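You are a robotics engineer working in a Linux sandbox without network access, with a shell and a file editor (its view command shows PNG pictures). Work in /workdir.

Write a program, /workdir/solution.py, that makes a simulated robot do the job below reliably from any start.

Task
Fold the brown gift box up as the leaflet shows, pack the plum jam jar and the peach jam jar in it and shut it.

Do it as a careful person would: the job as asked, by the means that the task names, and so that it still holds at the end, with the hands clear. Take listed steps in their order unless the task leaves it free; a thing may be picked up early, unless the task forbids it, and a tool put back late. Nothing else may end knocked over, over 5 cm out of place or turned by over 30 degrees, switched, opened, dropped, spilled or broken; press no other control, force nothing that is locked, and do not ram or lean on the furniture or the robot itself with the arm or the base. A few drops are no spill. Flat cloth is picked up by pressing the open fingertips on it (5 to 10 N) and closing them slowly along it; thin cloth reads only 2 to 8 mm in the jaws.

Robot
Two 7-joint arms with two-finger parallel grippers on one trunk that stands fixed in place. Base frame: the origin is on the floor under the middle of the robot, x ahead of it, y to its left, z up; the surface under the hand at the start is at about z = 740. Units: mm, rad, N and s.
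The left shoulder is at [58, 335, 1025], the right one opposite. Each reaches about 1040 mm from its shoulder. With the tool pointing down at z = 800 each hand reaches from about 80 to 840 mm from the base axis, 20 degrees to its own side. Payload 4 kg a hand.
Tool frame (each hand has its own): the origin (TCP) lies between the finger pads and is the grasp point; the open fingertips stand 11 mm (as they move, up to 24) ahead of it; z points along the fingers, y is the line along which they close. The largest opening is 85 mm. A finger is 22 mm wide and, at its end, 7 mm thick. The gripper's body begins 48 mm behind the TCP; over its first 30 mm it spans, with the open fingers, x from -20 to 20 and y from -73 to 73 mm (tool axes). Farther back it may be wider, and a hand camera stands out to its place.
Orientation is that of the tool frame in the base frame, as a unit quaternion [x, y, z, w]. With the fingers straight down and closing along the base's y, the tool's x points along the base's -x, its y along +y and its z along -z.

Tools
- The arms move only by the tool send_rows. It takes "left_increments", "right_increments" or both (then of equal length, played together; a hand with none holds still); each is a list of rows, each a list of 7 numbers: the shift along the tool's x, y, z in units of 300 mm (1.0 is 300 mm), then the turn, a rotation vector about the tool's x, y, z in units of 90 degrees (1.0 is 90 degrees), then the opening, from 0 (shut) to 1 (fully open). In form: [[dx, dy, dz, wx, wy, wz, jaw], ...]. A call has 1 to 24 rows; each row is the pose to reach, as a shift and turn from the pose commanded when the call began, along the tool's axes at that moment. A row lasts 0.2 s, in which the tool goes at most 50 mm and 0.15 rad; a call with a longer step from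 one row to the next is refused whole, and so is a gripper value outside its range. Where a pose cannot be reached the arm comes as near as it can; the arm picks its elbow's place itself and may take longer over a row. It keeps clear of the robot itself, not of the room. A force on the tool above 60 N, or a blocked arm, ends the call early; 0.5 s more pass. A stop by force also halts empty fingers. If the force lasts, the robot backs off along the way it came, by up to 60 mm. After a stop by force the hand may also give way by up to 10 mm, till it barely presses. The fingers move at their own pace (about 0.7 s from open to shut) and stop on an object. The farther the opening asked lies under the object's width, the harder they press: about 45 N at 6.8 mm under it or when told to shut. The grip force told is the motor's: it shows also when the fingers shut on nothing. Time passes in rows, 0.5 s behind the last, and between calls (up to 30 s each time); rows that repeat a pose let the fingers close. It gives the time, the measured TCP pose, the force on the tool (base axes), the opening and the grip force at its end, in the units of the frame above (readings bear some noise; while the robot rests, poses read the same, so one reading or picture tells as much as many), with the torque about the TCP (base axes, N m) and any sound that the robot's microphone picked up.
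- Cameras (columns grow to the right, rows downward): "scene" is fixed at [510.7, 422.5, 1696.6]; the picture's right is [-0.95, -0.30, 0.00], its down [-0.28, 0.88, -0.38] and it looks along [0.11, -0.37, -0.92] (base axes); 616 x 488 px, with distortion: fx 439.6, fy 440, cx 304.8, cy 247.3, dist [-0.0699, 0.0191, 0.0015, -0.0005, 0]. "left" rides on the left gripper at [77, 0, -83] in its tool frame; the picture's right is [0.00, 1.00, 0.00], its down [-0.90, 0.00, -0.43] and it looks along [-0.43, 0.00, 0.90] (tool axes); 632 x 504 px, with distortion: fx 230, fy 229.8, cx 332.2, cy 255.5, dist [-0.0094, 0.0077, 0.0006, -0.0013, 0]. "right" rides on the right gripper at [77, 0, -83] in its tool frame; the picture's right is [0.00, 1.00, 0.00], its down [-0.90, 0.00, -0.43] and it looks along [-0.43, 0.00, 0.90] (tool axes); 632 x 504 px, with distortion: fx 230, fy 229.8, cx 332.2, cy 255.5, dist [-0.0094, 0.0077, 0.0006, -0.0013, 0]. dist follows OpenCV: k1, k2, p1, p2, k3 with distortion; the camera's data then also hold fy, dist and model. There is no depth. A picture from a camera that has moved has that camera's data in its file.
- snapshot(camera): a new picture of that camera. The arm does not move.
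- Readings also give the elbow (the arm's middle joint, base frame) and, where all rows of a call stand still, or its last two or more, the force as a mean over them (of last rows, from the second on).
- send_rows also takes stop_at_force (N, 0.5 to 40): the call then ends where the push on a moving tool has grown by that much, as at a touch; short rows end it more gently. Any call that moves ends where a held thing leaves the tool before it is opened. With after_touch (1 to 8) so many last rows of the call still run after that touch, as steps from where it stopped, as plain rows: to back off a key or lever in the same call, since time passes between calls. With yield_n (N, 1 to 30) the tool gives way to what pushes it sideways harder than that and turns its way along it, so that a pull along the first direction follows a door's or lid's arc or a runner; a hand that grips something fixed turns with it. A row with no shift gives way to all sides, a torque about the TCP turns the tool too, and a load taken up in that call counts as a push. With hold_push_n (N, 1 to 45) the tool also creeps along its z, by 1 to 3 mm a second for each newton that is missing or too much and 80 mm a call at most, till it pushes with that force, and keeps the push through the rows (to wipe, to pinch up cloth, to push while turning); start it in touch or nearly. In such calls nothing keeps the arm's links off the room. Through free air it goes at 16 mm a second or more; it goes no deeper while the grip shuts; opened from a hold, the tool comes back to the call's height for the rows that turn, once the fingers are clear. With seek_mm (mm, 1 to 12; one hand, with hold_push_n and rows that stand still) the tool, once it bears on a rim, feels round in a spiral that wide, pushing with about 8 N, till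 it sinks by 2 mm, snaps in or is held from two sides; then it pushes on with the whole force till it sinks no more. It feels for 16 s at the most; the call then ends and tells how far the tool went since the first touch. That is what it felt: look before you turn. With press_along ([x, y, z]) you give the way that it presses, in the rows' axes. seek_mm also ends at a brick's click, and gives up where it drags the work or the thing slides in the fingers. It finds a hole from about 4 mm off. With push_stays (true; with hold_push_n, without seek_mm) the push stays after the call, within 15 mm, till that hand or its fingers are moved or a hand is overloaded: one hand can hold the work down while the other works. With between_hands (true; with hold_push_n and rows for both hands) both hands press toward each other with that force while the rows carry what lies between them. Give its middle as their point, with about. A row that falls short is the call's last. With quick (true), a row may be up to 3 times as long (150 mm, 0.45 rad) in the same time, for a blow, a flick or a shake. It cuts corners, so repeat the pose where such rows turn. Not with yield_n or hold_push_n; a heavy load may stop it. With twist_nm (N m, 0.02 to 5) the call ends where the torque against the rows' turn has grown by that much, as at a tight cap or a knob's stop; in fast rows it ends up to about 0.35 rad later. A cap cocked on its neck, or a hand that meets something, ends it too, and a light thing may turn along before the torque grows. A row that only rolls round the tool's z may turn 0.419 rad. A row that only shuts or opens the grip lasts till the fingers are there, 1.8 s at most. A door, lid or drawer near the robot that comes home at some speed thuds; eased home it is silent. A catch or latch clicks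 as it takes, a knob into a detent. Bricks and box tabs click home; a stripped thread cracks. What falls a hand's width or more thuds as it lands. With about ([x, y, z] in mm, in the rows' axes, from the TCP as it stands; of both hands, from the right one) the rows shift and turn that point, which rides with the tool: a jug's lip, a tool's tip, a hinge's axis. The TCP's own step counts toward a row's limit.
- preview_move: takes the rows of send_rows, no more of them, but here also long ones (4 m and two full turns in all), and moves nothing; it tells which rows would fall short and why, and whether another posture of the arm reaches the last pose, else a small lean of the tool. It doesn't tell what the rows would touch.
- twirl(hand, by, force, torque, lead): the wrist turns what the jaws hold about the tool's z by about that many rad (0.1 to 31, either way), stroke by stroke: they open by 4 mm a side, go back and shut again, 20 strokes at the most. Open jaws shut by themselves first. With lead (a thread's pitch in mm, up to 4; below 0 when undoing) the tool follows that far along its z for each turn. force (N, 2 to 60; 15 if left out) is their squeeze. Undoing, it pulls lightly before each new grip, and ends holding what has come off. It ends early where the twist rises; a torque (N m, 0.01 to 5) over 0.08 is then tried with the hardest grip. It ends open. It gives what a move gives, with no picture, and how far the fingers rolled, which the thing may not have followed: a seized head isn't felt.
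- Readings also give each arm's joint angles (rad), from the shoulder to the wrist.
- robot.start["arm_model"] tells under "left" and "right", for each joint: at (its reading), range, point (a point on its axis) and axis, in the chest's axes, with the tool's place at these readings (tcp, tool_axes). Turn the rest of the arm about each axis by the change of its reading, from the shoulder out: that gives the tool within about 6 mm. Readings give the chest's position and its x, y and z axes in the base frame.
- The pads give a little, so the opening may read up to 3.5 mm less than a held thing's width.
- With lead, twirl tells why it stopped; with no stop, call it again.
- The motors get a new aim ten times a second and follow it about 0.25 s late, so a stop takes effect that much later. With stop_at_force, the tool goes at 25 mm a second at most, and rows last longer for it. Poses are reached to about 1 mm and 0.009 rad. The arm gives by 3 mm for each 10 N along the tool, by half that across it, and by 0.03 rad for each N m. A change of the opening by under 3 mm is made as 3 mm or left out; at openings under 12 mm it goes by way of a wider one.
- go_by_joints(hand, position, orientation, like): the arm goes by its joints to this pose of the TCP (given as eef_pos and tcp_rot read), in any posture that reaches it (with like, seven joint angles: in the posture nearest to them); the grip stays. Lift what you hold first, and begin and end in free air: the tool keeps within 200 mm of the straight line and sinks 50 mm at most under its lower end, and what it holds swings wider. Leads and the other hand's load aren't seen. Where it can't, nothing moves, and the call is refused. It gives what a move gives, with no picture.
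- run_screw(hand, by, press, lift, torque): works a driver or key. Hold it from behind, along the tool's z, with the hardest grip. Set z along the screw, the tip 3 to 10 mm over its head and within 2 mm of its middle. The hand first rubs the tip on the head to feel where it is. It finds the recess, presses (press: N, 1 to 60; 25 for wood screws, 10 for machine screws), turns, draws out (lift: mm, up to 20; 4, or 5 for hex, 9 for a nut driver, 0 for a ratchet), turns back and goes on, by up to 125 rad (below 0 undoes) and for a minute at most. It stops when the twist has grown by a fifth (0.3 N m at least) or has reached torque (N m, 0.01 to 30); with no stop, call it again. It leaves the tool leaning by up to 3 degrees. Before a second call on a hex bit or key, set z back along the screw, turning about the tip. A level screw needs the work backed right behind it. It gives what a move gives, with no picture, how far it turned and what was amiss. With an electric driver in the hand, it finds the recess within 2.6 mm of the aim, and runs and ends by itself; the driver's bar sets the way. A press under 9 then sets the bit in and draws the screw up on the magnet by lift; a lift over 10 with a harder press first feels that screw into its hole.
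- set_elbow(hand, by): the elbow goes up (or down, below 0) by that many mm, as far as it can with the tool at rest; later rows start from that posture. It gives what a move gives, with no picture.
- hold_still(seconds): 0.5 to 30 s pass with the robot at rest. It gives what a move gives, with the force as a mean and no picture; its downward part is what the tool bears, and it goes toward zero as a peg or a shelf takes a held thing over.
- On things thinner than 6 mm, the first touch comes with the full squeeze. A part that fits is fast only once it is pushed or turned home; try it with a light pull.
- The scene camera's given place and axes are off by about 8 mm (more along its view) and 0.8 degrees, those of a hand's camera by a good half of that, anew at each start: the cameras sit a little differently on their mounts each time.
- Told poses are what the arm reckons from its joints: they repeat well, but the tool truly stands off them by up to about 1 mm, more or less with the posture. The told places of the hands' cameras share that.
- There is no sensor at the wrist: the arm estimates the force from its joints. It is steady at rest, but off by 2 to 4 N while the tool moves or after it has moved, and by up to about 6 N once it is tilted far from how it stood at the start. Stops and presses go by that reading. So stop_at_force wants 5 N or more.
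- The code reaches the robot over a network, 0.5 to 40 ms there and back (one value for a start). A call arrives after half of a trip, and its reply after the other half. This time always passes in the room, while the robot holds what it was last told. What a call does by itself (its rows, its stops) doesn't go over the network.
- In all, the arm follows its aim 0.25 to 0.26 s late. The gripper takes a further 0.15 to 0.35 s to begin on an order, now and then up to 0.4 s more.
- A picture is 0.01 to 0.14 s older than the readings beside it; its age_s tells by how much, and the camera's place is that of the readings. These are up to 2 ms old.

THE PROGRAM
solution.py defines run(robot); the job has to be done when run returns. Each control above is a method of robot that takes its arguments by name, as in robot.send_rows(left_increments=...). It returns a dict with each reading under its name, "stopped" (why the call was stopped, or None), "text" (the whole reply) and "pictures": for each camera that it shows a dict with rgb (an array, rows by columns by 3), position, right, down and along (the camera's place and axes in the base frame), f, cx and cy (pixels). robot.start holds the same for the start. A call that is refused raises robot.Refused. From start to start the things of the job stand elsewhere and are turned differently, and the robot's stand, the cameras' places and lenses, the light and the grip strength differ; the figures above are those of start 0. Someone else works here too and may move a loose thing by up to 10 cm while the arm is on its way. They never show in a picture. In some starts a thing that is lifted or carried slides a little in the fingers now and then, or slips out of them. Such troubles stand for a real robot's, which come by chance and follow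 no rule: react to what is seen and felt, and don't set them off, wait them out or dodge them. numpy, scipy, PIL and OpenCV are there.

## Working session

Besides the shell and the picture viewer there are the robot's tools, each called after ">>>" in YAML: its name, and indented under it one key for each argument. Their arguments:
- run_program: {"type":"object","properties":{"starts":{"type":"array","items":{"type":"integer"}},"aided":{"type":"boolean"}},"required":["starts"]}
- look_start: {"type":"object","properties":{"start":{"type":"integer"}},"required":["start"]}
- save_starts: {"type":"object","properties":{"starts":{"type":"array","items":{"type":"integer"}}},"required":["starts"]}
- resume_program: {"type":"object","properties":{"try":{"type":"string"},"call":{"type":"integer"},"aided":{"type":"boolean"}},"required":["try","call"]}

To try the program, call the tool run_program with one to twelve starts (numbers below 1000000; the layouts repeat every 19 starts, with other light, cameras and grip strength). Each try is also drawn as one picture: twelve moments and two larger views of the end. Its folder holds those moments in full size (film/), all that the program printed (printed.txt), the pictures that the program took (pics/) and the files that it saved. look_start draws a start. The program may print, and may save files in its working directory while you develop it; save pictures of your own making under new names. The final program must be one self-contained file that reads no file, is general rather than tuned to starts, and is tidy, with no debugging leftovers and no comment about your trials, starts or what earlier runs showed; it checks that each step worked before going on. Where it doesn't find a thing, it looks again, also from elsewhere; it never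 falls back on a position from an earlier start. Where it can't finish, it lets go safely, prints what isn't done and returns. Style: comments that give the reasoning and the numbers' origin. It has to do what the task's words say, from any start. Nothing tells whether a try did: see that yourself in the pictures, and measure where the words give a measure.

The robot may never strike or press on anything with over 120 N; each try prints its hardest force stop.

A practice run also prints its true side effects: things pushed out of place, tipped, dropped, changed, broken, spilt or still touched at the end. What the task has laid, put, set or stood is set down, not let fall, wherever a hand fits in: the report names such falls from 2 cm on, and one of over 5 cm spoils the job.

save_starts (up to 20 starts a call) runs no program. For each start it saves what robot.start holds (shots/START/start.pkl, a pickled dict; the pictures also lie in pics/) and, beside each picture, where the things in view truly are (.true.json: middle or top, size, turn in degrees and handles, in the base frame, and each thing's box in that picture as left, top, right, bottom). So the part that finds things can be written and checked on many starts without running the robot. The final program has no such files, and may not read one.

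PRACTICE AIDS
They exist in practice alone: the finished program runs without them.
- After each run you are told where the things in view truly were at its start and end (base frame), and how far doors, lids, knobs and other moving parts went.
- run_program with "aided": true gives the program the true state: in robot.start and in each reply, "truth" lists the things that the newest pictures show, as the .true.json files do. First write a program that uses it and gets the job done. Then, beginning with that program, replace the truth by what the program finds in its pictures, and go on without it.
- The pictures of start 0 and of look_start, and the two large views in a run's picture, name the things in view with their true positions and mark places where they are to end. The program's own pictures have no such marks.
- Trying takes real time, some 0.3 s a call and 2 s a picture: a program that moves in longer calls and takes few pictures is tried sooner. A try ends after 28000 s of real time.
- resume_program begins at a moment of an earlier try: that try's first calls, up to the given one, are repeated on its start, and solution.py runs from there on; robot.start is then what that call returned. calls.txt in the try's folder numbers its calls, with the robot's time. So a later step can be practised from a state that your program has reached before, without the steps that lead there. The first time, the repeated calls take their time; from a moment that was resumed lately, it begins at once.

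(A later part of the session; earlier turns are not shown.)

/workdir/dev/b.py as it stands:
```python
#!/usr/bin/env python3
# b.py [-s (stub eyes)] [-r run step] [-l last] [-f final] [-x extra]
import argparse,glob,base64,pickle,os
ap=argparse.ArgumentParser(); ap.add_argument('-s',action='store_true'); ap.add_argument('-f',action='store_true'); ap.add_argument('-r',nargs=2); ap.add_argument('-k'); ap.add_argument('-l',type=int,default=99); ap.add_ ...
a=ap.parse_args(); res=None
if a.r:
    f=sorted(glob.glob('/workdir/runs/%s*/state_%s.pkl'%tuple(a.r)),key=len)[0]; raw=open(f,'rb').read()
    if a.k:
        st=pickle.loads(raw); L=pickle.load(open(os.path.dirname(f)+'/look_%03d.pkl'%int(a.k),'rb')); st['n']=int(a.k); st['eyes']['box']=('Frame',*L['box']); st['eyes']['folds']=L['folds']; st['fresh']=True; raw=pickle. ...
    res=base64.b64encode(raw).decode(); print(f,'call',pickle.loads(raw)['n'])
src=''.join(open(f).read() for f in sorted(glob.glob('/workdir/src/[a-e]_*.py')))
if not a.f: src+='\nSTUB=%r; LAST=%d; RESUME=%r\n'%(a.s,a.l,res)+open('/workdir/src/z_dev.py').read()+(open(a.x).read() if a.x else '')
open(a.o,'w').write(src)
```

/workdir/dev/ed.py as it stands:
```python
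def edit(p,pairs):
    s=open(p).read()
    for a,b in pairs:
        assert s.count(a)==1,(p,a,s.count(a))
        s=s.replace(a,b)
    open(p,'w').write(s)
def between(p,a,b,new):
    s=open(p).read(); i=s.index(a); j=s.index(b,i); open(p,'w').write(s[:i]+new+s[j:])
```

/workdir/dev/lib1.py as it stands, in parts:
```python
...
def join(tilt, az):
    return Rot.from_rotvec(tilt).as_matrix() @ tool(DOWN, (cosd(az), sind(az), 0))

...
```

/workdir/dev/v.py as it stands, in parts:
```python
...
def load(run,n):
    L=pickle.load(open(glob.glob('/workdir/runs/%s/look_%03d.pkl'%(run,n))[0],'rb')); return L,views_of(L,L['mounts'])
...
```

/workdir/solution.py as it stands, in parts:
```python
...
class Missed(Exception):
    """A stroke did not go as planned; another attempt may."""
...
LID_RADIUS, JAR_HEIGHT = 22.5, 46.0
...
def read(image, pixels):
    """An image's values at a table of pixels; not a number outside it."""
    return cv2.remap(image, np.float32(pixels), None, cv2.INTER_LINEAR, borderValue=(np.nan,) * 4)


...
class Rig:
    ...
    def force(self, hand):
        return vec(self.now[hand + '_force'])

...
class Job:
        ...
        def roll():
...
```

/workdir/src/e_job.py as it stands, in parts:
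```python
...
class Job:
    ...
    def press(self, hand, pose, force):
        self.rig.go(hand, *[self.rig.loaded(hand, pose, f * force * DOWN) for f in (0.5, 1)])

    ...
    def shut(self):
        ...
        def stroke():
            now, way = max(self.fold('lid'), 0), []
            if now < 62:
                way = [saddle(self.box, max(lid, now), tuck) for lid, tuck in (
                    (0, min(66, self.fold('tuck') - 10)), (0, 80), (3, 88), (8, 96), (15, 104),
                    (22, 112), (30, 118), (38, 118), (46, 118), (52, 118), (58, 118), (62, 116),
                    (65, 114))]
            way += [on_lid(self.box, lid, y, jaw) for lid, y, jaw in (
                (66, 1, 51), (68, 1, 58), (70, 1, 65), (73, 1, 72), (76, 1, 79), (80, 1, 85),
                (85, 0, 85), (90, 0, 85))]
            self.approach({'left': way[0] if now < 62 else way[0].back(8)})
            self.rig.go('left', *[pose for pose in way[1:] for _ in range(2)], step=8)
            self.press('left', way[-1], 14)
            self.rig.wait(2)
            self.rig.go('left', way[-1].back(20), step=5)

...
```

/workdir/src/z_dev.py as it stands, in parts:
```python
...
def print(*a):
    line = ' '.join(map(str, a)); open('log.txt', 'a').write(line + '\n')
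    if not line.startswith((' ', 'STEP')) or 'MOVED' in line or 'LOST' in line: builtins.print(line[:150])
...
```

```bash
cd /workdir && cat src/a_geom.py src/b_box.py src/d_rig.py
```

```text
"""Fold the gift box as its leaflet shows, pack the two jam jars and shut the lid.

One hand holds the card while the other folds. After every fold a free hand looks at the box, a
model of the hinged panels is fitted to the picture, and a fold that fell short is made again.

Lengths are in mm, angles in degrees, forces in N. The box's own frame has its origin under the
middle of the bottom panel, X to the right, Y from the front wall to the lid, z up from the table.
"""
import cv2
import numpy as np
from scipy.spatial.distance import cdist
from scipy.spatial.transform import Rotation

HANDS = ('left', 'right')
SIDE = {'left': -1, 'right': 1}
OTHER = {'left': 'right', 'right': 'left'}
TABLE = 740.0
UP, DOWN = np.array([0., 0., 1.]), np.array([0., 0., -1.])
FRONT, BACK = np.array([0., -1., 0.]), np.array([0., 1., 0.])
RIGHT = np.array([1., 0., 0.])


class Missed(Exception):
    """A stroke did not go as planned; another attempt may."""


class Stuck(Exception):
    """The job cannot go on."""


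# ---------------------------------------------------------------------------------- geometry

def vec(*v):
    return np.array(v if len(v) > 1 else v[0], float)


def unit(v):
    return vec(v) / np.linalg.norm(v)


def sind(a):
    return np.sin(np.radians(a))


def cosd(a):
    return np.cos(np.radians(a))


def rotation(rotvec):
    return cv2.Rodrigues(vec(rotvec))[0]


def turn(axis, angle):
    return rotation(unit(axis) * np.radians(angle))


def steps(a, b, size):
    """Values from a (left out) to b, at most `size` apart."""
    return np.linspace(a, b, int(abs(b - a) / size) + 2)[1:]


def axes(z, x):
    """Tool axes with the fingers along z and the camera on the side of x."""
    z = unit(z)
    x = unit(vec(x) - z * (vec(x) @ z))
    return np.column_stack([x, np.cross(z, x), z])


def lean(ax, ay):
    """Direction of fingers that point down from a wrist leaning by ax toward X and ay toward Y."""
    a = np.hypot(ax, ay)
    return DOWN if a < 1e-9 else -vec(sind(a) * ax / a, sind(a) * ay / a, cosd(a))


def tip_ahead(jaw):
    """How far the fingertips stand ahead of the TCP: 11 open, 24 shut, on links of 57 mm."""
    return np.sqrt(57 ** 2 - (jaw / 2 - 5.5) ** 2) - 32.7


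class Pose:
    """Place of the TCP, tool axes and jaw opening."""

    def __init__(self, p, R, jaw):
        self.p, self.R, self.jaw = vec(p), np.array(R), float(jaw)

    def moved(self, shift):
        return Pose(self.p + shift, self.R, self.jaw)

    def back(self, distance):
        return self.moved(-distance * self.R[:, 2])

    def opened(self, jaw):
        return Pose(self.p, self.R, jaw)

    def about(self, point, axis, angle):
        T = turn(axis, angle)
        return Pose(point + T @ (self.p - point), T @ self.R, self.jaw)


class Frame:
    """A frame on the table. At yaw -90 its Y points away from the robot."""

    def __init__(self, x, y, yaw=-90.0):
        self.origin, self.yaw, self.R = vec(x, y, TABLE), yaw, turn(UP, yaw)

    def world(self, points):
        return self.origin + vec(points) @ self.R.T

    def local(self, points):
        return (vec(points) - self.origin) @ self.R

    def tip(self, at, z, x, jaw=0, finger=None):
        """Pose with the point between the fingertips at `at`, or the pad's end of the finger
        that lies on the side `finger`. All arguments are in this frame."""
        R = axes(z, x)
        offset = vec(0, 0, tip_ahead(jaw))
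        if finger is not None:
            offset[1] = np.sign(R[:, 1] @ finger) * jaw / 2
        return Pose(self.world(vec(at) - R @ offset), self.R @ R, jaw)


# ------------------------------------------------------------------------- the box's panels

CARD = 3.0                          # thickness; the creases lie in the middle of it
SIDE_WALL = 9.7                     # outer wall, ears and inner wall together
LID_RADIUS, JAR_HEIGHT = 22.5, 46.0
WORK_Y = 225.0                      # where the box is folded: left of the jars, in both arms' reach


def symmetric(half):
    return half + [(-x, y) for x, y in half[::-1]]


def cut_out():
    """name: (parent, a point of the crease, the way the flat panel leads from it, outline).
    Measured on the flat blank. Panels that come in pairs are named (kind, side)."""
    corner = [(57 + 20 * cosd(a), 257 + 20 * sind(a)) for a in (0, 30, 60, 90)]
    ear = [(90, 56.5), (134, 56.5), (138, 60), (138, 98.3), (115, 112.2), (90, 114)]
    wing = [(82.3, 119), (96.5, 122.7), (112.7, 133.5), (125, 147.7), (135, 164.5), (135, 195.5),
            (82.3, 213.3)]
    top = [(155, -51), (164.3, -51), (164.3, 51), (155, 51)]
    panels = {
        'base': (None, (0, 0), (0, 1), symmetric([(93, -54), (93, 54)])),
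        'front': ('base', (0, -54), (0, -1), symmetric([(90, -54), (90, -115.5)])),
        'back': ('base', (0, 54), (0, 1), symmetric([(90, 54), (90, 117)])),
        'lid': ('back', (0, 117), (0, 1), symmetric([(82.3, 117), (82.3, 221.5)])),
        'tuck': ('lid', (0, 221.5), (0, 1), symmetric([(77, 221.5)] + corner))}
    for s in (-1, 1):
        for kind, parent, (x, y), outline in (
                ('front ear', 'front', (90, -54), [(x, -y) for x, y in ear]),
                ('back ear', 'back', (90, 54), ear),
                ('wing', 'lid', (82.3, 117), wing),
                ('outer', 'base', (93, 0), [(93, -55), (156.3, -55), (156.3, 55), (93, 55)]),
                ('top', ('outer', s), (156.3, 0), top),
                ('inner', ('top', s), (163, 0), [(163, -51), (222, -48), (222, 48), (163, 51)])):
            panels[kind, s] = (parent, (s * x, y), (s, 0), [(s * x, y) for x, y in outline])
    return panels


PANELS = cut_out()
WINGS = ('wing', -1), ('wing', 1)


def placement(name, folds):
    """Rotation and shift that take a panel from the flat blank to its place under these folds."""
    parent, at, way, _ = PANELS[name]
    if parent is None:
        return np.eye(3), np.zeros(3)
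    R, shift = placement(parent, folds)
    hinge = vec(*at, CARD / 2)
    T = turn((way[1], -way[0], 0), folds.get(name, 0))
    return R @ T, shift + R @ (hinge - T @ hinge)


def crease(name, folds):
    """A point of the panel's crease, the way the panel leads from it, and its inside's normal."""
    R, shift = placement(name, folds)
    _, at, way, _ = PANELS[name]
    return R @ vec(*at, CARD / 2) + shift, R @ vec(*way, 0), R[:, 2]


# ------------------------------------------------------------------------------------ motion

def line(a, b, step=45):
    """Rows from pose a to pose b, within the limits of 50 mm and 0.15 rad a row."""
    rotvec = Rotation.from_matrix(a.R.T @ b.R).as_rotvec()
    n = int(max(np.linalg.norm(b.p - a.p) / step, np.linalg.norm(rotvec) / 0.14) * 0.999) + 1
    return [Pose(a.p + (b.p - a.p) * k / n, a.R @ rotation(rotvec * k / n), b.jaw)
            for k in range(1, n + 1)]


def angle_between(A, B):
    return np.arccos(np.clip((np.trace(A.T @ B) - 1) / 2, -1, 1))


def best_swivel(hand, pose):
    """Where the elbow leaves the wrist most room. The left arm works close to its shoulder and
    holds its elbow out. The right one reaches across; it holds its elbow in, unless its camera
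    faces the robot, which would bring the last joint to its stop."""
    outward = np.degrees(np.arcsin(SIDE[hand] * pose.R[1, 2]))
    if hand == 'left':
        return 45 + 0.6 * outward
    return 15 if pose.R[0, 0] < -0.5 else -20 + 0.4 * outward


class Arm:
    """An arm's kinematics in the base frame, from robot.start['arm_model']."""

    def __init__(self, start, hand):
        model = start['arm_model'][hand]
        chest, origin = vec(start['chest axes']), vec(start['chest position'])
        self.at, (self.low, self.high) = vec(model['at']), vec(model['range']).T
        self.points, self.axes = vec(model['point']) @ chest + origin, vec(model['axis']) @ chest
        self.tcp, self.R = vec(model['tcp']) @ chest + origin, (vec(model['tool_axes']) @ chest).T
        self.side = SIDE[hand]

    def forward(self, joints):
        """TCP, tool axes, Jacobian, and the places of the joints."""
        R, shift, points, axes_now = np.eye(3), np.zeros(3), [], []
        for point, axis, angle in zip(self.points, self.axes, joints - self.at):
            points.append(R @ point + shift)
            axes_now.append(R @ axis)
            T = rotation(axes_now[-1] * angle)
            R, shift = T @ R, T @ (shift - points[-1]) + points[-1]
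        p, points, axes_now = R @ self.tcp + shift, vec(points), vec(axes_now)
        return p, R @ self.R, np.hstack([np.cross(axes_now, p - points), axes_now]).T, points

    def swivel(self, joints):
        """How far the elbow is swung outward from straight up, about shoulder and wrist."""
        shoulder, elbow, wrist = self.forward(joints)[3][[1, 3, 5]]
        way = unit(wrist - shoulder)
        up = unit(UP - way * way[2])
        outward = np.cross(way, up) * self.side
        return np.degrees(np.arctan2((elbow - shoulder) @ outward, (elbow - shoulder) @ up))

    def posture(self, pose, swivel, joints):
        """Joint angles that reach the pose with this swivel, by Newton steps from `joints`."""
        for _ in range(40):
            p, R, jacobian, _ = self.forward(joints)
            now = self.swivel(joints)
            miss = np.r_[pose.p - p, 300 * Rotation.from_matrix(pose.R @ R.T).as_rotvec(),
                         5 * (swivel - now)]
            if np.abs(miss).max() < 0.3:
                break
            slope = [(self.swivel(joints + nudge) - now) / 1e-4 for nudge in 1e-4 * np.eye(7)[:3]]
            M = np.vstack([jacobian[:3], 300 * jacobian[3:], 5 * np.r_[slope, np.zeros(4)]])
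            step = np.linalg.solve(M.T @ M + 4 * np.eye(7), M.T @ miss)
            joints = joints + step * min(1, 0.4 / np.abs(step).max())
        return joints

    def usual_posture(self, pose, swivel, joints):
        """The same with the wrist bent the usual way, and within the joints' ranges."""
        joints = self.posture(pose, swivel, joints)
        if joints[5] < 0:
            joints = joints * (1, 1, 1, 1, 1, -1, 1) + (0, 0, 0, 0, np.pi, 0, np.pi)
        joints[:6] = (joints[:6] + np.pi) % (2 * np.pi) - np.pi
        joints[6] = (joints[6] + 2.4) % (2 * np.pi) - 2.4
        return joints


class Rig:
    """Drives both hands by poses in the base frame, and remembers what each was last told."""

    def __init__(self, robot):
        self.robot, self.now, self.clicks, self.carrying = robot, robot.start, 0, False
        self.arms = {h: Arm(robot.start, h) for h in HANDS}
        self.aim = {h: self.pose(h) for h in HANDS}

    def pose(self, hand):
        R = Rotation.from_quat(self.now[hand + '_tcp_rot']).as_matrix()
        return Pose(self.now[hand + '_eef_pos'], R, min(85, self.opening(hand)))

    def opening(self, hand):
        return self.now[hand + '_opening']

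    def force(self, hand):
        return vec(self.now[hand + '_force'])

    def joints(self, hand):
        return vec(self.now[hand + '_joint angles'])

    def note(self, reply):
        self.now = reply
        self.clicks += reply['text'].count('click')

    def send(self, paths, **options):
        """One call. Returns why it ended early, or None."""
        for hand, path in paths.items():
            a = self.aim[hand]
            options[hand + '_increments'] = [
                np.r_[a.R.T @ (q.p - a.p) / 300,
                      Rotation.from_matrix(a.R.T @ q.R).as_rotvec() / (np.pi / 2),
                      np.clip(q.jaw / 85, 0, 1)].tolist() for q in path]
        try:
            self.note(self.robot.send_rows(**options))
        except self.robot.Refused as refusal:
            return f'refused: {refusal}'
        why = self.now['stopped']
        for hand in HANDS:
            if hand in paths:
                self.aim[hand] = paths[hand][-1]
            # After a stop, and where it fell short, a hand counts from where it stands.
            if self.now['stopped'] or f'{hand} hand out of reach' in self.now['text']:
                self.aim[hand] = self.pose(hand).opened(self.aim[hand].jaw)
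                why = why or f'the {hand} hand is out of reach'
        return why

    def play(self, paths, **options):
        """Plays rows of any number. Card that slides along the pads stops a call as a lost load
        would; such a call is taken up again at the row it had come to."""
        resumed = 0
        while any(paths.values()):
            n = min(24, max(map(len, paths.values())))
            paths = {h: path + [(path or [self.aim[h]])[-1]] * (n - len(path))
                     for h, path in paths.items()}
            why = self.send({h: path[:n] for h, path in paths.items()}, **options)
            if why and 'left the tool' in why and resumed < 4 and not self.carrying:
                resumed += 1
                row = min(n, int(why.split('row ')[1].split()[0]))
                paths = {h: line(self.aim[h], path[row - 1]) + path[row:]
                         for h, path in paths.items()}
            elif why:
                raise Missed(why)
            else:
                paths = {h: path[n:] for h, path in paths.items()}

    def route(self, hand, way, step=45, start=None):
        rows = [start or self.aim[hand]]
        for pose in way:
            rows += line(rows[-1], pose, step)
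        return rows[1:]

    def go(self, hand, *way, step=45, **options):
        self.play({hand: self.route(hand, way, step)}, **options)

    def transit(self, hand, a, b, outward=False):
        """Rows for a long move. The tool turns as it would if all joints moved evenly, so that none
        runs into its stop. The TCP goes straight, early on the way out and late on the way in:
        the hand does most of its turning away from the box."""
        arm, first = self.arms[hand], self.joints(hand)
        change = arm.usual_posture(b, best_swivel(hand, b), first) - first
        for n in range(int(np.linalg.norm(b.p - a.p) / 23) + 1, 70):
            turns = [a.R] + [arm.forward(first + change * k / n)[1] for k in range(1, n)] + [b.R]
            if max(map(angle_between, turns, turns[1:])) < 0.139:
                break
        parts = np.clip(np.linspace(0, 2, n + 1) - (not outward), 0, 1)
        way = [Pose(a.p + (b.p - a.p) * part, R, b.jaw) for part, R in zip(parts, turns)]
        return self.route(hand, way[1:], 47, a)

    def travel(self, goals):
        """Through free air."""
        for hand in goals:
            self.place_elbow(hand)
        self.play({h: self.transit(h, self.aim[h], goal) for h, goal in goals.items()})
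        for hand in goals:
            self.place_elbow(hand)

    def jump(self, hand, pose, like):
        """Goes by the joints. Tells whether the robot did."""
        try:
            self.note(self.robot.go_by_joints(
                hand=hand, position=pose.p.tolist(), like=like.tolist(),
                orientation=Rotation.from_matrix(pose.R).as_quat().tolist()))
        except self.robot.Refused:
            return False
        reached = self.pose(hand) if self.now['stopped'] else pose
        self.aim[hand] = reached.opened(self.aim[hand].jaw)
        return not self.now['stopped']

    def wait(self, seconds):
        self.note(self.robot.hold_still(seconds=seconds))

    def loaded(self, hand, pose, force):
        """The aim at which a hand that is held back at `pose` exerts `force`. The arm gives in
        its joints (rad per N mm, big and small motors) and by 0.2 to 0.33 mm/N in its wrist."""
        jacobian = self.arms[hand].forward(self.joints(hand))[2]
        give = jacobian @ (np.repeat([0.96e-6, 1.75e-6], [4, 3]) * (jacobian[:3].T @ force))
        z = pose.R[:, 2]
        return Pose(pose.p + give[:3] + 0.2 * force + 0.13 * z * (z @ force),
                    rotation(give[3:]) @ pose.R, pose.jaw)

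    def place_elbow(self, hand):
        """The elbow drifts as the hand moves about. It is brought back by the joints, in steps
        that are small enough to keep the tool within a centimetre of its place."""
        arm, pose = self.arms[hand], self.aim[hand]
        now, swivel = arm.swivel(self.joints(hand)), best_swivel(hand, pose)
        if abs(swivel - now) < 25:
            return
        change = arm.posture(pose, swivel, self.joints(hand)) - self.joints(hand)
        stray = np.linalg.norm(arm.forward(self.joints(hand) + change / 2)[0] - pose.p)
        for between in np.linspace(now, swivel, int(np.sqrt(stray / 10)) + 2)[1:]:
            like = arm.posture(pose, between, self.joints(hand))
            if (like < arm.low).any() or (like > arm.high).any() or not self.jump(hand, pose, like):
                return
```

```bash
cd /workdir && cat src/c_fit.py src/d_see.py
```

```text
# --------------------------------------------------------------- fitting the box to pictures

# How card differs from the table in a picture's two channels, and how much such steps scatter.
LEVEL_CARD, UPRIGHT_CARD, SCATTER = vec(0.08, 0.22), vec(0.28, -0.25), vec(0.06, 0.12)
MOUNT_PLAY = [5, 5, 7, 0.45, 0.45, 0.45]    # how far a hand's camera may sit off its told place


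class View:
    """A picture freed of lens distortion, in two channels: tan, log(red / blue), and light,
    log(brightness). Steps in them do not depend on a camera's gain or colour cast. `mount` is
    how the camera sits off its told place: a shift and a turn in its own axes."""

    def __init__(self, picture, mount):
        self.mount = mount
        self.K = vec([picture['f'], 0, picture['cx']], [0, picture['fy'], picture['cy']], [0, 0, 1])
        self.position = vec(picture['position'])
        self.R = vec([picture[k] for k in ('right', 'down', 'along')]).T
        self.rgb = cv2.undistort(np.float32(picture['rgb']), self.K, vec(picture['dist'])) + 4
        channels = np.log(np.dstack([self.rgb[..., 0] / self.rgb[..., 2], self.rgb.mean(2)]))
        self.channels = cv2.GaussianBlur(channels, (0, 0), 0.7)
        self.blurred = cv2.GaussianBlur(channels, (0, 0), 1.6)
        self.wood = self.bare_wood()
        tan, light = np.moveaxis(self.channels - self.wood, 2, 0)
        self.gold = (tan > 0.65) & (light > -0.7)
        # Gold lids and grey hands may hide card, and count neither for nor against it.
        plain = (tan > -0.15) & ~self.gold
        self.plain = cv2.erode(np.float32(plain), np.ones((5, 5)))
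        # From 1 to -1: how much a pixel looks like card, be it in shade or in full light.
        self.card = plain * np.maximum(np.tanh((tan - 0.15 * light - 0.13) / 0.05),
                                       np.tanh((light + np.minimum(tan, 0.1) - 0.15) / 0.1) / 2)

    def bare_wood(self):
        """Over the middle of the table, dark hands apart, most pixels show wood; more of the rest
        show card, which is more tan, than grey things."""
        pixels = grid(range(4, self.rgb.shape[1], 8), range(4, self.rgb.shape[0], 8), 1)[..., :2]
        off = np.abs(self.meet(pixels, TABLE) - (570, 100, TABLE)) / (150, 450, 1)
        middle = off.max(-1) <= max(1, np.percentile(off.max(-1), 2))
        tan, light = read(self.blurred, pixels)[middle].T
        bright = light > np.percentile(light, 80) - 0.5
        wood = np.percentile(tan[bright], 40)
        return vec(wood, np.median(light[bright & (np.abs(tan - wood) < 0.03)]))

    @property
    def eye(self):
        return self.position + self.R @ self.mount[:3]

    @property
    def matrix(self):
        return self.R @ rotation(np.radians(self.mount[3:])) @ self.K.T

    def project(self, points):
        p = (points - self.eye) @ self.matrix
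        return p[..., :2] / np.maximum(p[..., 2:], 1e-3)

    def meet(self, pixels, z):
        """Where the rays through these pixels come down to this height."""
        rays = np.insert(pixels, 2, 1, -1) @ np.linalg.inv(self.matrix)
        return self.eye + rays * (z - self.eye[2]) / np.minimum(rays[..., 2:], -1e-3)


def grid(xs, ys, z):
    return np.dstack(np.broadcast_arrays(vec(xs)[:, None], vec(ys), z))


def read(image, pixels):
    """An image's values at a table of pixels; not a number outside it."""
    return cv2.remap(image, np.float32(pixels), None, cv2.INTER_LINEAR, borderValue=(np.nan,) * 4)


class Outline:
    """Points 6 mm apart round all panels of the flat blank, and the panels' borders as lines."""

    def __init__(self):
        rows, self.borders = [], np.zeros((len(PANELS), 10, 3))
        for k, (_, _, _, corners) in enumerate(PANELS.values()):
            corners = vec(corners)
            for i, (a, b) in enumerate(zip(corners, np.roll(corners, -1, 0))):
                out = unit((b - a)[::-1] * (1, -1))
                out *= np.sign(out @ (a - corners.mean(0)))
                self.borders[k, i] = *out, -out @ a
                n = int(np.linalg.norm(b - a) / 6)
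                rows += [(k, *(a + (b - a) * (j + 1) / (n + 1)), *out) for j in range(n)]
        rows = vec(rows)
        self.panel = rows[:, 0].astype(int)
        self.points = np.c_[rows[:, 1:3], np.full(len(rows), CARD / 2)]
        self.outward = np.c_[rows[:, 3:], np.zeros(len(rows))]


OUTLINE = Outline()


def placements(box, folds):
    """Rotations and shifts of all panels, in the base frame."""
    Rs, shifts = zip(*[placement(name, folds) for name in PANELS])
    return box.R @ vec(Rs), box.world(shifts)


def placed(places, panel, points):
    return np.einsum('nij,nj->ni', places[0][panel], points) + places[1][panel]


class Edges:
    """The points of the outline at which a camera ought to see a step, and those steps."""

    def __init__(self, view, places):
        (Rs, shifts), panel = places, OUTLINE.panel
        eyes = np.einsum('pji,pj->pi', Rs, view.eye - shifts) - CARD / 2 * UP

        def seen_beside(offset):
            """Which panel the ray past each point meets first (-1: none), and how far along."""
            beside = placed(places, panel, OUTLINE.points + offset * OUTLINE.outward)
            rays = (beside - view.eye) @ Rs
            depth = -eyes[:, None, 2] / (rays[..., 2] + 1e-9)
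            hits = eyes[:, None] + depth[..., None] * rays + UP
            within = (OUTLINE.borders @ hits.transpose(0, 2, 1)).max(1) <= 0
            depth = np.where(within & (depth > 0), depth, np.inf)
            return np.where(np.isfinite(depth.min(0)), depth.argmin(0), -1), depth.min(0)

        facing = np.sign(eyes[:, 2])
        level = np.clip(facing * Rs[:, 2, 2], 0, 1)[:, None]
        looks = np.vstack([UPRIGHT_CARD + level * (LEVEL_CARD - UPRIGHT_CARD), [0, 0]])
        behind, depth = seen_beside(2)
        cut_shows = ((eyes[panel] - OUTLINE.points) * OUTLINE.outward).sum(1) > 0
        cut_lit = (Rs[panel, 2] * OUTLINE.outward).sum(1) > 0.7
        # Before other card, which may be in shadow, the surest mark is a cut edge that faces up.
        rim = cut_shows & cut_lit & (level[panel, 0] < 0.3) & (behind >= 0) & (depth > 1.02)
        step = (looks[panel] - np.where(rim[:, None], LEVEL_CARD, looks[behind])) / SCATTER
        strength = np.linalg.norm(step, axis=1)
        # Inside corners are left out (depth under 1): soft shadows blur them.
        keep = (seen_beside(-2)[0] == panel) & (strength > 1) & (depth > 1)
        # Where a dark cut edge shows beside an upright face, the step lies at the far face.
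        face = facing[panel] * np.where(cut_shows & ~cut_lit & (level[panel, 0] < 0.7), -1, 1)

        self.view, self.panel, self.rim = view, panel[keep], rim[keep, None]
        self.points = (OUTLINE.points + CARD / 2 * face[:, None] * UP)[keep]
        self.mix = step[keep] / SCATTER / strength[keep, None] ** 2
        self.pixels = view.project(self.placed(places))
        outward = OUTLINE.outward[keep]
        along, out = [view.project(placed(places, self.panel, self.points + d)) - self.pixels
                      for d in (np.cross(outward, UP), outward)]
        length = np.linalg.norm(along, axis=1) + 1e-9
        across = along[:, ::-1] * (1, -1) / length[:, None]
        width = (across * out).sum(1)
        self.across = across * np.sign(width)[:, None]
        # Points that crowd in the picture share their say; faces that are seen edge-on have none.
        facing = np.minimum(np.abs(width) / 0.1, 1)
        crowd = np.exp(-cdist(self.pixels, self.pixels, 'sqeuclidean') / 12) @ facing
        self.size = facing / np.maximum(crowd, 1)
        self.worth = self.size * np.nan_to_num(read(view.plain, self.pixels[None])[0])

    def placed(self, places):
        return placed(places, self.panel, self.points)

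    def response(self, image, pixels, width):
        """The steps across sets of pixels, as shares of those foreseen."""
        inner, outer = [read(image, pixels + s * width * self.across) for s in (-1, 1)]
        return np.nan_to_num(((inner - outer) * self.mix).sum(-1))

    def votes(self, pixels=None):
        """Up to 1 for a point that lies within some 3 pixels of its step, else 0 or less."""
        pixels = (self.pixels[None] if pixels is None else pixels) - 1.5 * self.rim * self.across
        return np.tanh(2 * self.response(self.view.blurred, pixels, 2.5))

    def match(self, reach):
        """Looks across each point for its step. Gives the pixels found, and their weights."""
        offsets = np.arange(-reach, reach + 0.1, 0.25)[:, None]
        pixels = self.pixels + offsets[..., None] * self.across
        response = self.response(self.view.channels, pixels, 1)
        nearest = (np.tanh(2 * response) * np.exp(-0.5 * (offsets / reach) ** 2)).argmax(0)
        response *= np.abs(offsets - offsets[nearest, 0]) <= 2
        peak = response.max(0)
        mass = np.maximum(response - 0.7 * peak, 1e-12)
        found = (mass * offsets).sum(0) / mass.sum(0)
        sure = np.clip((peak - 0.12) / 0.25, 0, 1) * (np.abs(found) < reach - 0.5)
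        return self.pixels + found[:, None] * self.across, sure * self.worth


def cover(view, places):
    """How much card the picture shows where the panels are, in pixels."""
    drawn = np.zeros(view.card.shape, np.uint8)
    for (_, _, _, corners), R, shift in zip(PANELS.values(), *places):
        pixels = view.project(np.c_[corners, np.full(len(corners), CARD / 2)] @ R.T + shift)
        cv2.fillConvexPoly(drawn, np.int32(16 * np.clip(pixels, -2000, 2000)), 1, shift=4)
    return view.card[drawn > 0].sum()


def agreement(views, box, folds):
    """Points that find their step count for a guess, those that find none count against it.
    Each stands for some 40 pixels of area."""
    places = placements(box, folds)
    return sum((np.maximum(e.votes()[0], 0) - 0.3) @ e.worth + cover(e.view, places) / 40
               for e in (Edges(view, places) for view in views))


def share_seen(views, box, folds, names=PANELS):
    """The share of these panels' edges that the pictures bear out."""
    found = total = 1e-9
    for view in views:
        edges = Edges(view, placements(box, folds))
        worth = edges.worth * np.isin(edges.panel, [list(PANELS).index(name) for name in names])
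        found, total = found + (edges.votes()[0] > 0.35) @ worth, total + worth.sum()
    return found / total


def search_place(views, box, folds, reach, turns, pitch=5, unsure=()):
    """Tries all places on a grid round `box`. Panels that hang on `unsure` folds are left out."""
    def certain(name):
        return name is None or (name not in unsure and certain(PANELS[name][0]))

    offsets = np.arange(-reach, reach + 1, pitch)
    shifts = vec([(x, y, 0) for x in offsets for y in offsets])
    best = -np.inf, box
    for angle in turns:
        frame = Frame(*box.origin[:2], box.yaw + angle)
        places, score = placements(frame, folds), 0
        for view in views:
            edges = Edges(view, places)
            worth = edges.size * vec([certain(name) for name in PANELS])[edges.panel]
            score += edges.votes(view.project(edges.placed(places) + shifts[:, None])) @ worth
        found = score.max(), Frame(*(frame.origin + shifts[score.argmax()])[:2], frame.yaw)
        best = max(best, found, key=lambda entry: entry[0])
    return best[1]


def search_folds(views, box, folds, expected):
    """Sweeps these folds through the angles at which they can rest, from where they were and from
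    where they are expected. A fold that is hidden comes out as expected."""
    def score(guess):
        return agreement(views, box, guess) - sum(min(abs(guess[name] - angle) / 6, 5)
                                                  for name, angle in expected.items())

    results = []
    for guess in ({**folds, **expected}, folds)[:len(expected)]:
        for name in list(expected) * min(2, len(expected)):
            angles = range(0, 93, 3) if PANELS[name][0] == 'base' else range(-30, 102, 3)
            guess = max([guess] + [{**guess, name: a} for a in angles], key=score)
        results.append(guess)
    return max(results, key=score)


def refine(views, box, folds, leeway, reaches, mounts=()):
    """Least squares on the distances to the steps found. `leeway` names the folds that are fitted,
    and how far each may be off. The `mounts` are fitted in place."""
    def state(x):
        for k, mount in enumerate(mounts):
            mount[:] = x[3 + len(leeway) + 6 * k:][:6]
        return Frame(*x[:3]), {**folds, **dict(zip(leeway, x[3:]))}

    def misses(x):
        places = placements(*state(x))
        return np.concatenate([((e.view.project(e.placed(places)) - found) * e.across).sum(1)
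                               for e, (found, _) in zip(edges, matches)])

    x = np.concatenate([[*box.origin[:2], box.yaw], [folds[name] for name in leeway], *mounts])
    guess = np.r_[x[:3 + len(leeway)], np.zeros(6 * len(mounts))]
    stiffness = np.r_[20, 20, 10, list(leeway.values()), MOUNT_PLAY * len(mounts)] ** -2.0
    for reach in reaches:
        edges = [Edges(view, placements(*state(x))) for view in views]
        matches = [e.match(reach) for e in edges]
        slopes = np.column_stack([(misses(x + nudge) - misses(x - nudge)) / 0.1
                                  for nudge in 0.05 * np.eye(len(x))])
        for _ in range(5):
            miss = misses(x)
            # Neighbouring points err alike, so each counts as good to 1.5 pixels only.
            weight = np.concatenate([sure for _, sure in matches]) / 1.5 ** 2
            weight /= 1 + (4 * miss / reach) ** 2
            x = x - np.linalg.solve((slopes.T * weight) @ slopes + np.diag(stiffness),
                                    (slopes.T * weight) @ miss + stiffness * (x - guess))
    return state(x)
# ------------------------------------------------------------------------------------ seeing

def from_above(view, xs, ys, z):
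    """A picture's tan and light, compared with wood, as if all that it shows lay at this height."""
    return np.moveaxis(read(view.channels, view.project(grid(xs, ys, z))) - view.wood, 2, 0)


def find_lids(view):
    """The places of the jars' lids in a picture. A lid is gold, or white where it mirrors a lamp;
    either way it stands out from what lies above its upper rim and below its lower one."""
    xs, ys = np.arange(200, 850, 2), np.arange(-600, 500, 2)
    spots = grid(xs, ys, TABLE + JAR_HEIGHT)
    steep = view.eye[2] - spots[..., 2] > cosd(45) * np.linalg.norm(view.eye - spots, axis=2)
    rims = [from_above(view, xs, ys, TABLE + JAR_HEIGHT - depth) for depth in (0, 12)]
    # Gold has a tan of 0.7 in any light, upright card 0.3. Only lids seen steeply turn white.
    upper, lower = [(light + 2 * np.maximum(tan - 0.3, 0)) * (steep | (tan > -0.05) | (light < 0))
                    for tan, light in rims]
    around, score = np.minimum(upper, lower), 0
    for angle in range(0, 360, 15):
        way = vec(cosd(angle), sind(angle)) / 2
        inner, outer = [np.roll(image, np.rint(way * radius).astype(int), (0, 1))
                        for image, radius in ((upper, LID_RADIUS - 3.5), (around, LID_RADIUS + 3.5))]
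        score += np.nan_to_num(np.tanh((inner - outer) / 0.15)) * (inner > 0.1) / 24
    lids = []
    while score.max() > 0.75:
        peak = spots.reshape(-1, 3)[score.argmax()]
        near = np.linalg.norm(spots - peak, axis=2) < 1.6 * LID_RADIUS
        lids.append(np.average(spots[near], 0, np.maximum(score[near] - 0.9 * score.max(), 0)))
        score[near] = 0
    return lids


def find_room(views):
    """The x of the table's front edge, and that of the nearest thing behind the workplace (the
    leaflet). A spot is free if any of the pictures shows wood or card there."""
    xs, ys = np.arange(150, 1000, 4), np.arange(-200, 450, 4)
    tan, light = np.stack([from_above(view, xs, ys, TABLE) for view in views], 1)
    bright = light > -0.5
    free = (bright & (tan > -0.13)).any(0)
    edge = max(xs[(free.mean(1) < 0.8) & (xs < 480)], default=xs[0]) + 2
    blocked = (bright.any(0) & ~free)[:, np.abs(ys - WORK_Y) < 110].sum(1) > 4
    return edge, min(xs[blocked & (xs > edge + 200)], default=xs[-1])


class Eyes:
    """What the hands' cameras have shown of the box: its place and its folds. The scene camera
    is left out, as its told place is too far off for this work."""

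    def __init__(self, robot):
        self.robot, self.mounts = robot, {h: np.zeros(6) for h in HANDS}
        self.box = Frame(520, 100, -70)
        self.folds = {name: 0.0 for name in PANELS if name != 'base'}
        self.locked, self.views = set(), []

    def shoot(self, hands):
        self.views = [View(self.robot.snapshot(camera=h)['pictures'][h], self.mounts[h])
                      for h in hands]
        return self.views

    def find_blank(self, views):
        """Searches the table for the flat blank. Tells whether it was found."""
        box = search_place(views, Frame(520, 100), self.folds, 256, range(-180, 180, 4), 8)
        self.box = refine(views, box, self.folds, {}, (14, 8, 4))[0]
        return share_seen(views, self.box, self.folds) > 0.5

    def calibrate(self, views):
        """Fits the blank's place together with how the cameras sit on their mounts."""
        mounts = list(self.mounts.values())
        self.box = refine(views, self.box, self.folds, {}, (14, 8, 4, 3, 3), mounts)[0]
        return min(share_seen([view], self.box, self.folds) for view in views) > 0.6

    def lock(self, angles):
        """These folds can no longer move."""
        self.folds.update(angles)
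        self.locked |= set(angles)

    def fit(self, expected, reach, swing):
        """The best fit to the last pictures within this reach (mm) and swing (degrees)."""
        views, folds = self.views, self.folds
        box = search_place(views, self.box, folds, reach, range(-swing, swing + 1, 2), 5, expected)
        box = refine(views, box, {**folds, **expected}, {}, (5, 3))[0]
        if expected:
            folds = search_folds(views, box, folds, expected)
        leeway = {name: 5 if name in expected else 3 if abs(angle) > 8 else 1
                  for name, angle in folds.items() if name not in self.locked}
        return refine(views, box, folds, leeway, (4, 3, 3))

    def look(self, hands, expected, held):
        """Takes pictures and fits the box to them. `expected` holds the folds that have been
        worked on, at the angles they should have now. Tells whether the box was found."""
        views, fits = self.shoot(hands), []
        loose = {name: angle for name, angle in self.folds.items() if name not in self.locked}
        expected = {name: angle for name, angle in expected.items() if name in loose}
        # A good fit bears out 0.85 of the edges or more. Short of that, the box may have been
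        # moved, or some other fold disturbed.
        searches = [(expected, 25, 12), (expected, 130, 40), ({**loose, **expected}, 25, 12)]
        for search in searches[::2] if held else searches:
            fits.append(self.fit(*search))
            best = max(fits, key=lambda fit: agreement(views, *fit))
            if share_seen(views, *best) > 0.78:
                break
        found = held or share_seen(views, *best) > 0.65
        if found:
            self.box, self.folds = best
        return found

    def moved(self, hands):
        """Whether new pictures show the box away from where it was last seen."""
        views = self.shoot(hands)
        box = search_place(views, self.box, self.folds, 20, (-6, -3, 0, 3, 6), 4)
        box = refine(views, box, self.folds, {}, (6, 4))[0]
        return (share_seen(views, box, self.folds) < 0.6 or abs(box.yaw - self.box.yaw) > 4
                or np.linalg.norm(box.origin - self.box.origin) > 7)

    def lids(self):
        """The jars in the last pictures, each once."""
        lids = []
        for lid in (lid for view in self.views for lid in find_lids(view)):
            if all(np.linalg.norm(lid - other) > 30 for other in lids):
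                lids.append(lid)
        return lids
```

```bash
cd /workdir && cat dev/tr.py | head -30; cat > /tmp/t.py <<'E'
import pickle, numpy as np
np.set_printoptions(suppress=True, linewidth=220, precision=1)
T=pickle.load(open('runs/056_start56/trace.pkl','rb'))
for n,name,t,r in T:
    if n>=254: print(n,name,round(t,1),np.round(r['left_eef_pos'],1),np.round(r['left_force'],1),round(r['left_opening'],1))
E
python3 /tmp/t.py; grep -n NOTE runs/056_start56/log.txt
```

```text
import sys,pickle,numpy as np,glob
from scipy.spatial.transform import Rotation as Ro
np.set_printoptions(suppress=True,linewidth=200,precision=1)
d=sorted(glob.glob('/workdir/runs/%s*'%sys.argv[1]))[0]; a,b=int(sys.argv[2]),int(sys.argv[3]); hs=sys.argv[4] if len(sys.argv)>4 else 'lr'
for n,name,t,r in pickle.load(open(d+'/trace.pkl','rb')):
    if a<=n<=b:
        for h in ('left','right'):
            if h[0] in hs:
                R=Ro.from_quat(r[h+'_tcp_rot']).as_matrix()
                print(n,name[:4],t,h[0],np.array(r[h+'_eef_pos']),'z',np.round(R[:,2],2).tolist(),'F',np.round(r[h+'_force']).tolist(),'o',r[h+'_opening'],'q',np.round(r[h+'_joint angles'],2).tolist())
254 go_by_joints 632.0 [474.8 431.3 901.4] [-3.6 -1.  -4.2] 84.8
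255 send_rows 634.8 [ 543.5  227.8 1006.4] [ 0.  -0.6 -0.8] 44.8
257 send_rows 637.9 [542.4 227.7 945.9] [ 0.6 -1.1  0. ] 44.8
258 send_rows 643.3 [487.4 227.3 870.6] [ 1.3 -1.9  4.6] 44.4
259 send_rows 644.6 [480.5 227.2 860.8] [-0.1 -0.3  7.4] 44.4
260 send_rows 649.0 [475.  430.6 901.3] [-3.4 -1.9 -3.8] 84.8
263 send_rows 657.4 [490.3 229.2 981.9] [-0.2 -1.7 -1. ] 43.6
265 send_rows 661.3 [491.  227.3 922.4] [ 0.1 -1.7 -1. ] 44.0
266 send_rows 666.6 [476.6 227.6 861. ] [-1.4 -0.8  6. ] 44.8
267 send_rows 670.0 [453.8 227.7 834.3] [ 0.7 -1.3  3.8] 79.6
268 send_rows 674.3 [472.5 431.2 901.5] [-3.2 -0.8 -4. ] 85.2
271 send_rows 698.2 [470.2 228.  967. ] [-1.3 -0.5 -0.8] 44.4
273 send_rows 701.4 [469.8 228.1 906.6] [ 0.6 -1.8 -0.2] 44.4
274 send_rows 706.7 [470.3 227.7 858.2] [ 0.2 -0.2  6. ] 44.8
275 send_rows 710.8 [454.7 226.9 832.8] [ 9.9  1.3 31.1] 82.4
276 send_rows 711.8 [456.  226.8 831.4] [13.  -0.3 39.8] 82.4
277 hold_still 714.3 [456.  226.8 831.4] [13.  -0.4 39.9] 82.8
278 send_rows 716.0 [445.6 227.  840.9] [ 0.6 -3.1  7.4] 84.8
279 send_rows 720.0 [469.4 430.7 901.9] [-3.  -1.9 -3.3] 84.8
284 send_rows 734.8 [456.3 227.7 963.4] [ 0.2 -1.5 -0.9] 44.8
286 send_rows 738.0 [456.6 228.2 903.7] [ 0.1 -2.   0.5] 44.8
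287 send_rows 743.3 [458.8 228.  856.9] [-0.2 -2.   3.5] 45.2
288 send_rows 747.5 [433.2 228.8 818.2] [-0.6 -1.   2.6] 85.2
289 send_rows 748.4 [432.9 229.2 813.6] [ 1.7 -3.3  6.1] 85.6
290 hold_still 750.9 [432.8 229.2 813.6] [ 1.6 -3.2  6.3] 85.6
291 send_rows 752.7 [433.  228.5 837.2] [ 0.5 -1.6 -1.7] 85.2
292 send_rows 756.6 [463.  430.8 901.8] [-2.7 -2.5 -3.8] 85.2
```

```bash
cd /workdir && for d in runs/05[0134]_*; do echo $d $(grep -E "look" $d/log.txt | tail -2 | sed -E 's/err\([^)]*\)//; s/ +/ /g' | cut -c1-70 | tr '\n' '|'); done; cat > /tmp/t.py <<'E'
import pickle, numpy as np, glob
np.set_printoptions(suppress=True, linewidth=220, precision=1)
for d in sorted(glob.glob('runs/05[134]_*')):
    T=pickle.load(open(d+'/trace.pkl','rb'))
    print(d[5:], ' | '.join('%s %s %s'%(n,np.round(r['left_eef_pos'])[[0,2]],np.round(r['left_force'])[[0,2]]) for n,name,t,r in T[-7:-3]))
E
python3 /tmp/t.py
```

```text
runs/050_start0
runs/050_start4
runs/051_start38 look[249] (523 223 -91) sh94| look[261] (522 223 -91) sh95 LID=92/91 TUC=88|
runs/051_start40 look[243] (491 228 -90) sh94| look[256] (490 227 -91) sh91 LID=92/91 TUC=88|
runs/051_start43 look[240] (524 234 -91) sh96| look[252] (522 234 -91) sh90 LID=92/91 TUC=88|
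runs/051_start46 look[242] (490 228 -92) sh94| look[254] (489 228 -92) sh89 LID=92/91 TUC=88|
runs/051_start49
runs/051_start50 look[238] (521 230 -91) sh95| look[250] (521 230 -92) sh93 LID=92/91 TUC=88|
runs/053_start39 look[234] (491 225 -88) sh95| look[246] (490 225 -88) sh90 LID=91/92 TUC=88 lW=87/89 rW=88/89|
runs/053_start41 look[236] (525 231 -89) sh94| look[248] (523 231 -88) sh94 LID=92/91 TUC=88 lW=88/89 rW=87/89|
runs/053_start44 look[237] (495 227 -91) sh94| look[248] (493 228 -92) sh92 LID=92/92 TUC=88 lW=87/89 rW=88/89|
runs/053_start45 look[249] (525 225 -88) sh97| look[261] (524 225 -88) sh90 LID=91/91 TUC=88 lW=88/89 rW=88/89|
runs/053_start47 look[237] (492 229 -91) sh95| look[249] (490 229 -91) sh91 LID=92/91 TUC=88 lW=88/89 rW=88/89|
runs/053_start49 look[246] (523 228 -90) sh93| look[258] (521 228 -90) sh93 LID=92/92 TUC=88 lW=88/89 rW=88/89|
runs/054_start48 look[242] (495 228 -90) sh93| look[253] (495 228 -90) sh90 LID=92/91 TUC=88 lW=87/89 rW=88/89|
runs/054_start51 look[445] (484 227 -92) sh93 rO=5/1 rT=98/110 rI=97| look[449] (486 227 -92) sh97 FRO=91/91 BAC=90/89 LID=-1/0 TUC=1 lFE=9|
runs/054_start52 look[799] (492 228 -91) sh93| look[801] (492 228 -91) sh91 FRO=91/90 BAC=90/90 LID=-1/0 TUC=0 lFE=9|
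runs/054_start53 look[410] (527 225 -87) sh92 rO=4/0 rT=99/110 rI=98| look[414] (527 224 -87) sh95 FRO=91/91 BAC=90/89 LID=-2/-1 TUC=1 lFE=|
runs/054_start54 look[412] (482 222 -91) sh90 rO=14/2 rT=22/90 rI=100/30| look[416] (484 221 -91) sh94 FRO=91/91 BAC=90/89 LID=-0/0 TUC=-0 lFE=|
runs/054_start55 look[409] (491 217 -89) sh93 rO=5/1 rT=70/89 rI=61/32| look[413] (491 216 -89) sh95 FRO=91/91 BAC=91/89 LID=-2/0 TUC=1 lFE=9|
runs/054_start56 look[243] (496 228 -91) sh95| look[255] (495 228 -91) sh91 LID=92/91 TUC=88 lW=88/89 rW=87/89|
runs/054_start61 look[270] (495 222 -90) sh94| look[281] (494 223 -90) sh89 LID=92/92 TUC=88 lW=88/89 rW=88/89|
051_start38 253 [570. 947.] [-1.  0.] | 254 [515. 872.] [1. 6.] | 255 [481. 818.] [-0.  6.] | 256 [481. 814.] [1. 9.]
051_start40 248 [483. 871.] [-1.  6.] | 249 [475. 861.] [1. 3.] | 250 [450. 818.] [0. 4.] | 251 [450. 814.] [1. 8.]
051_start43 244 [571. 946.] [ 1. -0.] | 245 [516. 872.] [2. 6.] | 246 [482. 819.] [2. 4.] | 247 [482. 814.] [2. 7.]
051_start46 246 [537. 946.] [1. 1.] | 247 [482. 871.] [1. 6.] | 248 [448. 819.] [0. 6.] | 249 [447. 814.] [2. 8.]
051_start49 
051_start50 242 [568. 946.] [-1.  2.] | 243 [512. 871.] [-0.  6.] | 244 [479. 819.] [-1.  6.] | 245 [478. 814.] [1. 9.]
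053_start39 238 [538. 946.] [0. 3.] | 239 [482. 871.] [1. 8.] | 240 [449. 818.] [0. 7.] | 241 [448. 814.] [ 1. 12.]
053_start41 240 [572. 946.] [1. 0.] | 241 [517. 872.] [0. 8.] | 242 [483. 819.] [2. 6.] | 243 [482. 814.] [2. 8.]
053_start44 240 [542. 946.] [-0. -1.] | 241 [486. 872.] [-1.  6.] | 242 [453. 819.] [1. 2.] | 243 [452. 814.] [1. 4.]
053_start45 253 [571. 946.] [-1.  5.] | 254 [516. 871.] [2. 8.] | 255 [482. 818.] [-0.  6.] | 256 [482. 813.] [2. 8.]
053_start47 241 [539. 946.] [ 1. -1.] | 242 [484. 871.] [1. 5.] | 243 [450. 819.] [1. 4.] | 244 [449. 814.] [2. 8.]
053_start49 250 [571. 946.] [1. 1.] | 251 [515. 872.] [-0.  7.] | 252 [481. 818.] [-0.  5.] | 253 [480. 814.] [1. 9.]
054_start48 245 [542. 946.] [-0. -1.] | 246 [486. 872.] [2. 5.] | 247 [453. 818.] [0. 4.] | 248 [452. 813.] [1. 7.]
054_start51 440 [484. 795.] [-0.  8.] | 441 [484. 795.] [0. 8.] | 442 [484. 795.] [-0. 10.] | 443 [484. 795.] [-0.  9.]
054_start52 791 [471. 902.] [-0. -1.] | 792 [471. 902.] [ 0. -1.] | 793 [471. 902.] [-1. -1.] | 794 [471. 902.] [-1. -1.]
054_start53 405 [515. 796.] [ 1. 11.] | 406 [515. 796.] [2. 9.] | 407 [514. 796.] [ 1. 12.] | 408 [514. 795.] [ 0. 10.]
054_start54 407 [478. 797.] [-2.  9.] | 408 [478. 797.] [-0. 11.] | 409 [478. 797.] [-0.  6.] | 410 [478. 797.] [-3.  8.]
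054_start55 404 [483. 796.] [ 0. 11.] | 405 [483. 796.] [1. 6.] | 406 [483. 796.] [1. 6.] | 407 [483. 796.] [-0.  9.]
054_start56 247 [544. 947.] [ 0. -1.] | 248 [488. 872.] [1. 5.] | 249 [454. 819.] [1. 4.] | 250 [453. 814.] [2. 6.]
054_start61 273 [542. 946.] [2. 2.] | 274 [486. 871.] [0. 9.] | 275 [453. 819.] [1. 7.] | 276 [452. 814.] [2. 8.]grep: runs/050_start0/log.txt: No such file or directory
grep: runs/050_start4/log.txt: No such file or directory
```

```bash
cd /workdir && python3 - <<'E'
exec(open('dev/ed.py').read())
edit('src/e_job.py', [("""            self.press('left', way[-1], 14)
""", """            # A lid that goes down freely pushes back with under 10 N.
            if self.rig.force('left')[2] > 22:
                raise Missed('the lid is blocked')
            self.press('left', way[-1], 14)
""")])
E
awk 'length>100{print FILENAME": "FNR}' src/[a-e]_*.py; python3 dev/b.py && tail -3 solution.py | cut -c1-100; grep -n "^RESUME\|^LAST" solution.py | cut -c1-80
```

```text
src/d_see.py: 22
def probe(job, tag, cam='scene'):
    r = job.rig.robot.snapshot(camera=cam); box, seen, jars = true_state([r['truth']], job.eyes.fold
    print('   probe[%d] %s (%.1f %.1f %.1f)' % (job.rig.robot.n, tag, *box.origin[:2], box.yaw), sho
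```

```bash
cd /workdir && python3 - <<'E'
exec(open('dev/ed.py').read())
edit('src/d_see.py', [("""        inner, outer = [np.roll(image, np.rint(way * radius).astype(int), (0, 1))
                        for image, radius in ((upper, LID_RADIUS - 3.5), (around, LID_RADIUS + 3.5))]
""", """        inner, outer = [np.roll(image, np.rint(way * (LID_RADIUS + offset)).astype(int), (0, 1))
                        for image, offset in ((upper, -3.5), (around, 3.5))]
""")])
E
awk 'length>100{print FILENAME": "FNR}' src/[a-e]_*.py; python3 dev/b.py; cat dev/b.py; grep -n "RESUME *=\|LAST *=" solution.py | cut -c1-80
```

```text
#!/usr/bin/env python3
# b.py [-s (stub eyes)] [-r run step] [-l last] [-f final] [-x extra]
import argparse,glob,base64,pickle,os
ap=argparse.ArgumentParser(); ap.add_argument('-s',action='store_true'); ap.add_argument('-f',action='store_true'); ap.add_argument('-r',nargs=2); ap.add_argument('-k'); ap.add_argument('-l',type=int,default=99); ap.add_argument('-x'); ap.add_argument('-o',default='/workdir/solution.py')
a=ap.parse_args(); res=None
if a.r:
    f=sorted(glob.glob('/workdir/runs/%s*/state_%s.pkl'%tuple(a.r)),key=len)[0]; raw=open(f,'rb').read()
    if a.k:
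        st=pickle.loads(raw); L=pickle.load(open(os.path.dirname(f)+'/look_%03d.pkl'%int(a.k),'rb')); st['n']=int(a.k); st['eyes']['box']=('Frame',*L['box']); st['eyes']['folds']=L['folds']; st['fresh']=True; raw=pickle.dumps(st)
    res=base64.b64encode(raw).decode(); print(f,'call',pickle.loads(raw)['n'])
src=''.join(open(f).read() for f in sorted(glob.glob('/workdir/src/[a-e]_*.py')))
if not a.f: src+='\nSTUB=%r; LAST=%d; RESUME=%r\n'%(a.s,a.l,res)+open('/workdir/src/z_dev.py').read()+(open(a.x).read() if a.x else '')
open(a.o,'w').write(src)
1521:STUB=False; LAST=99; RESUME=None
```

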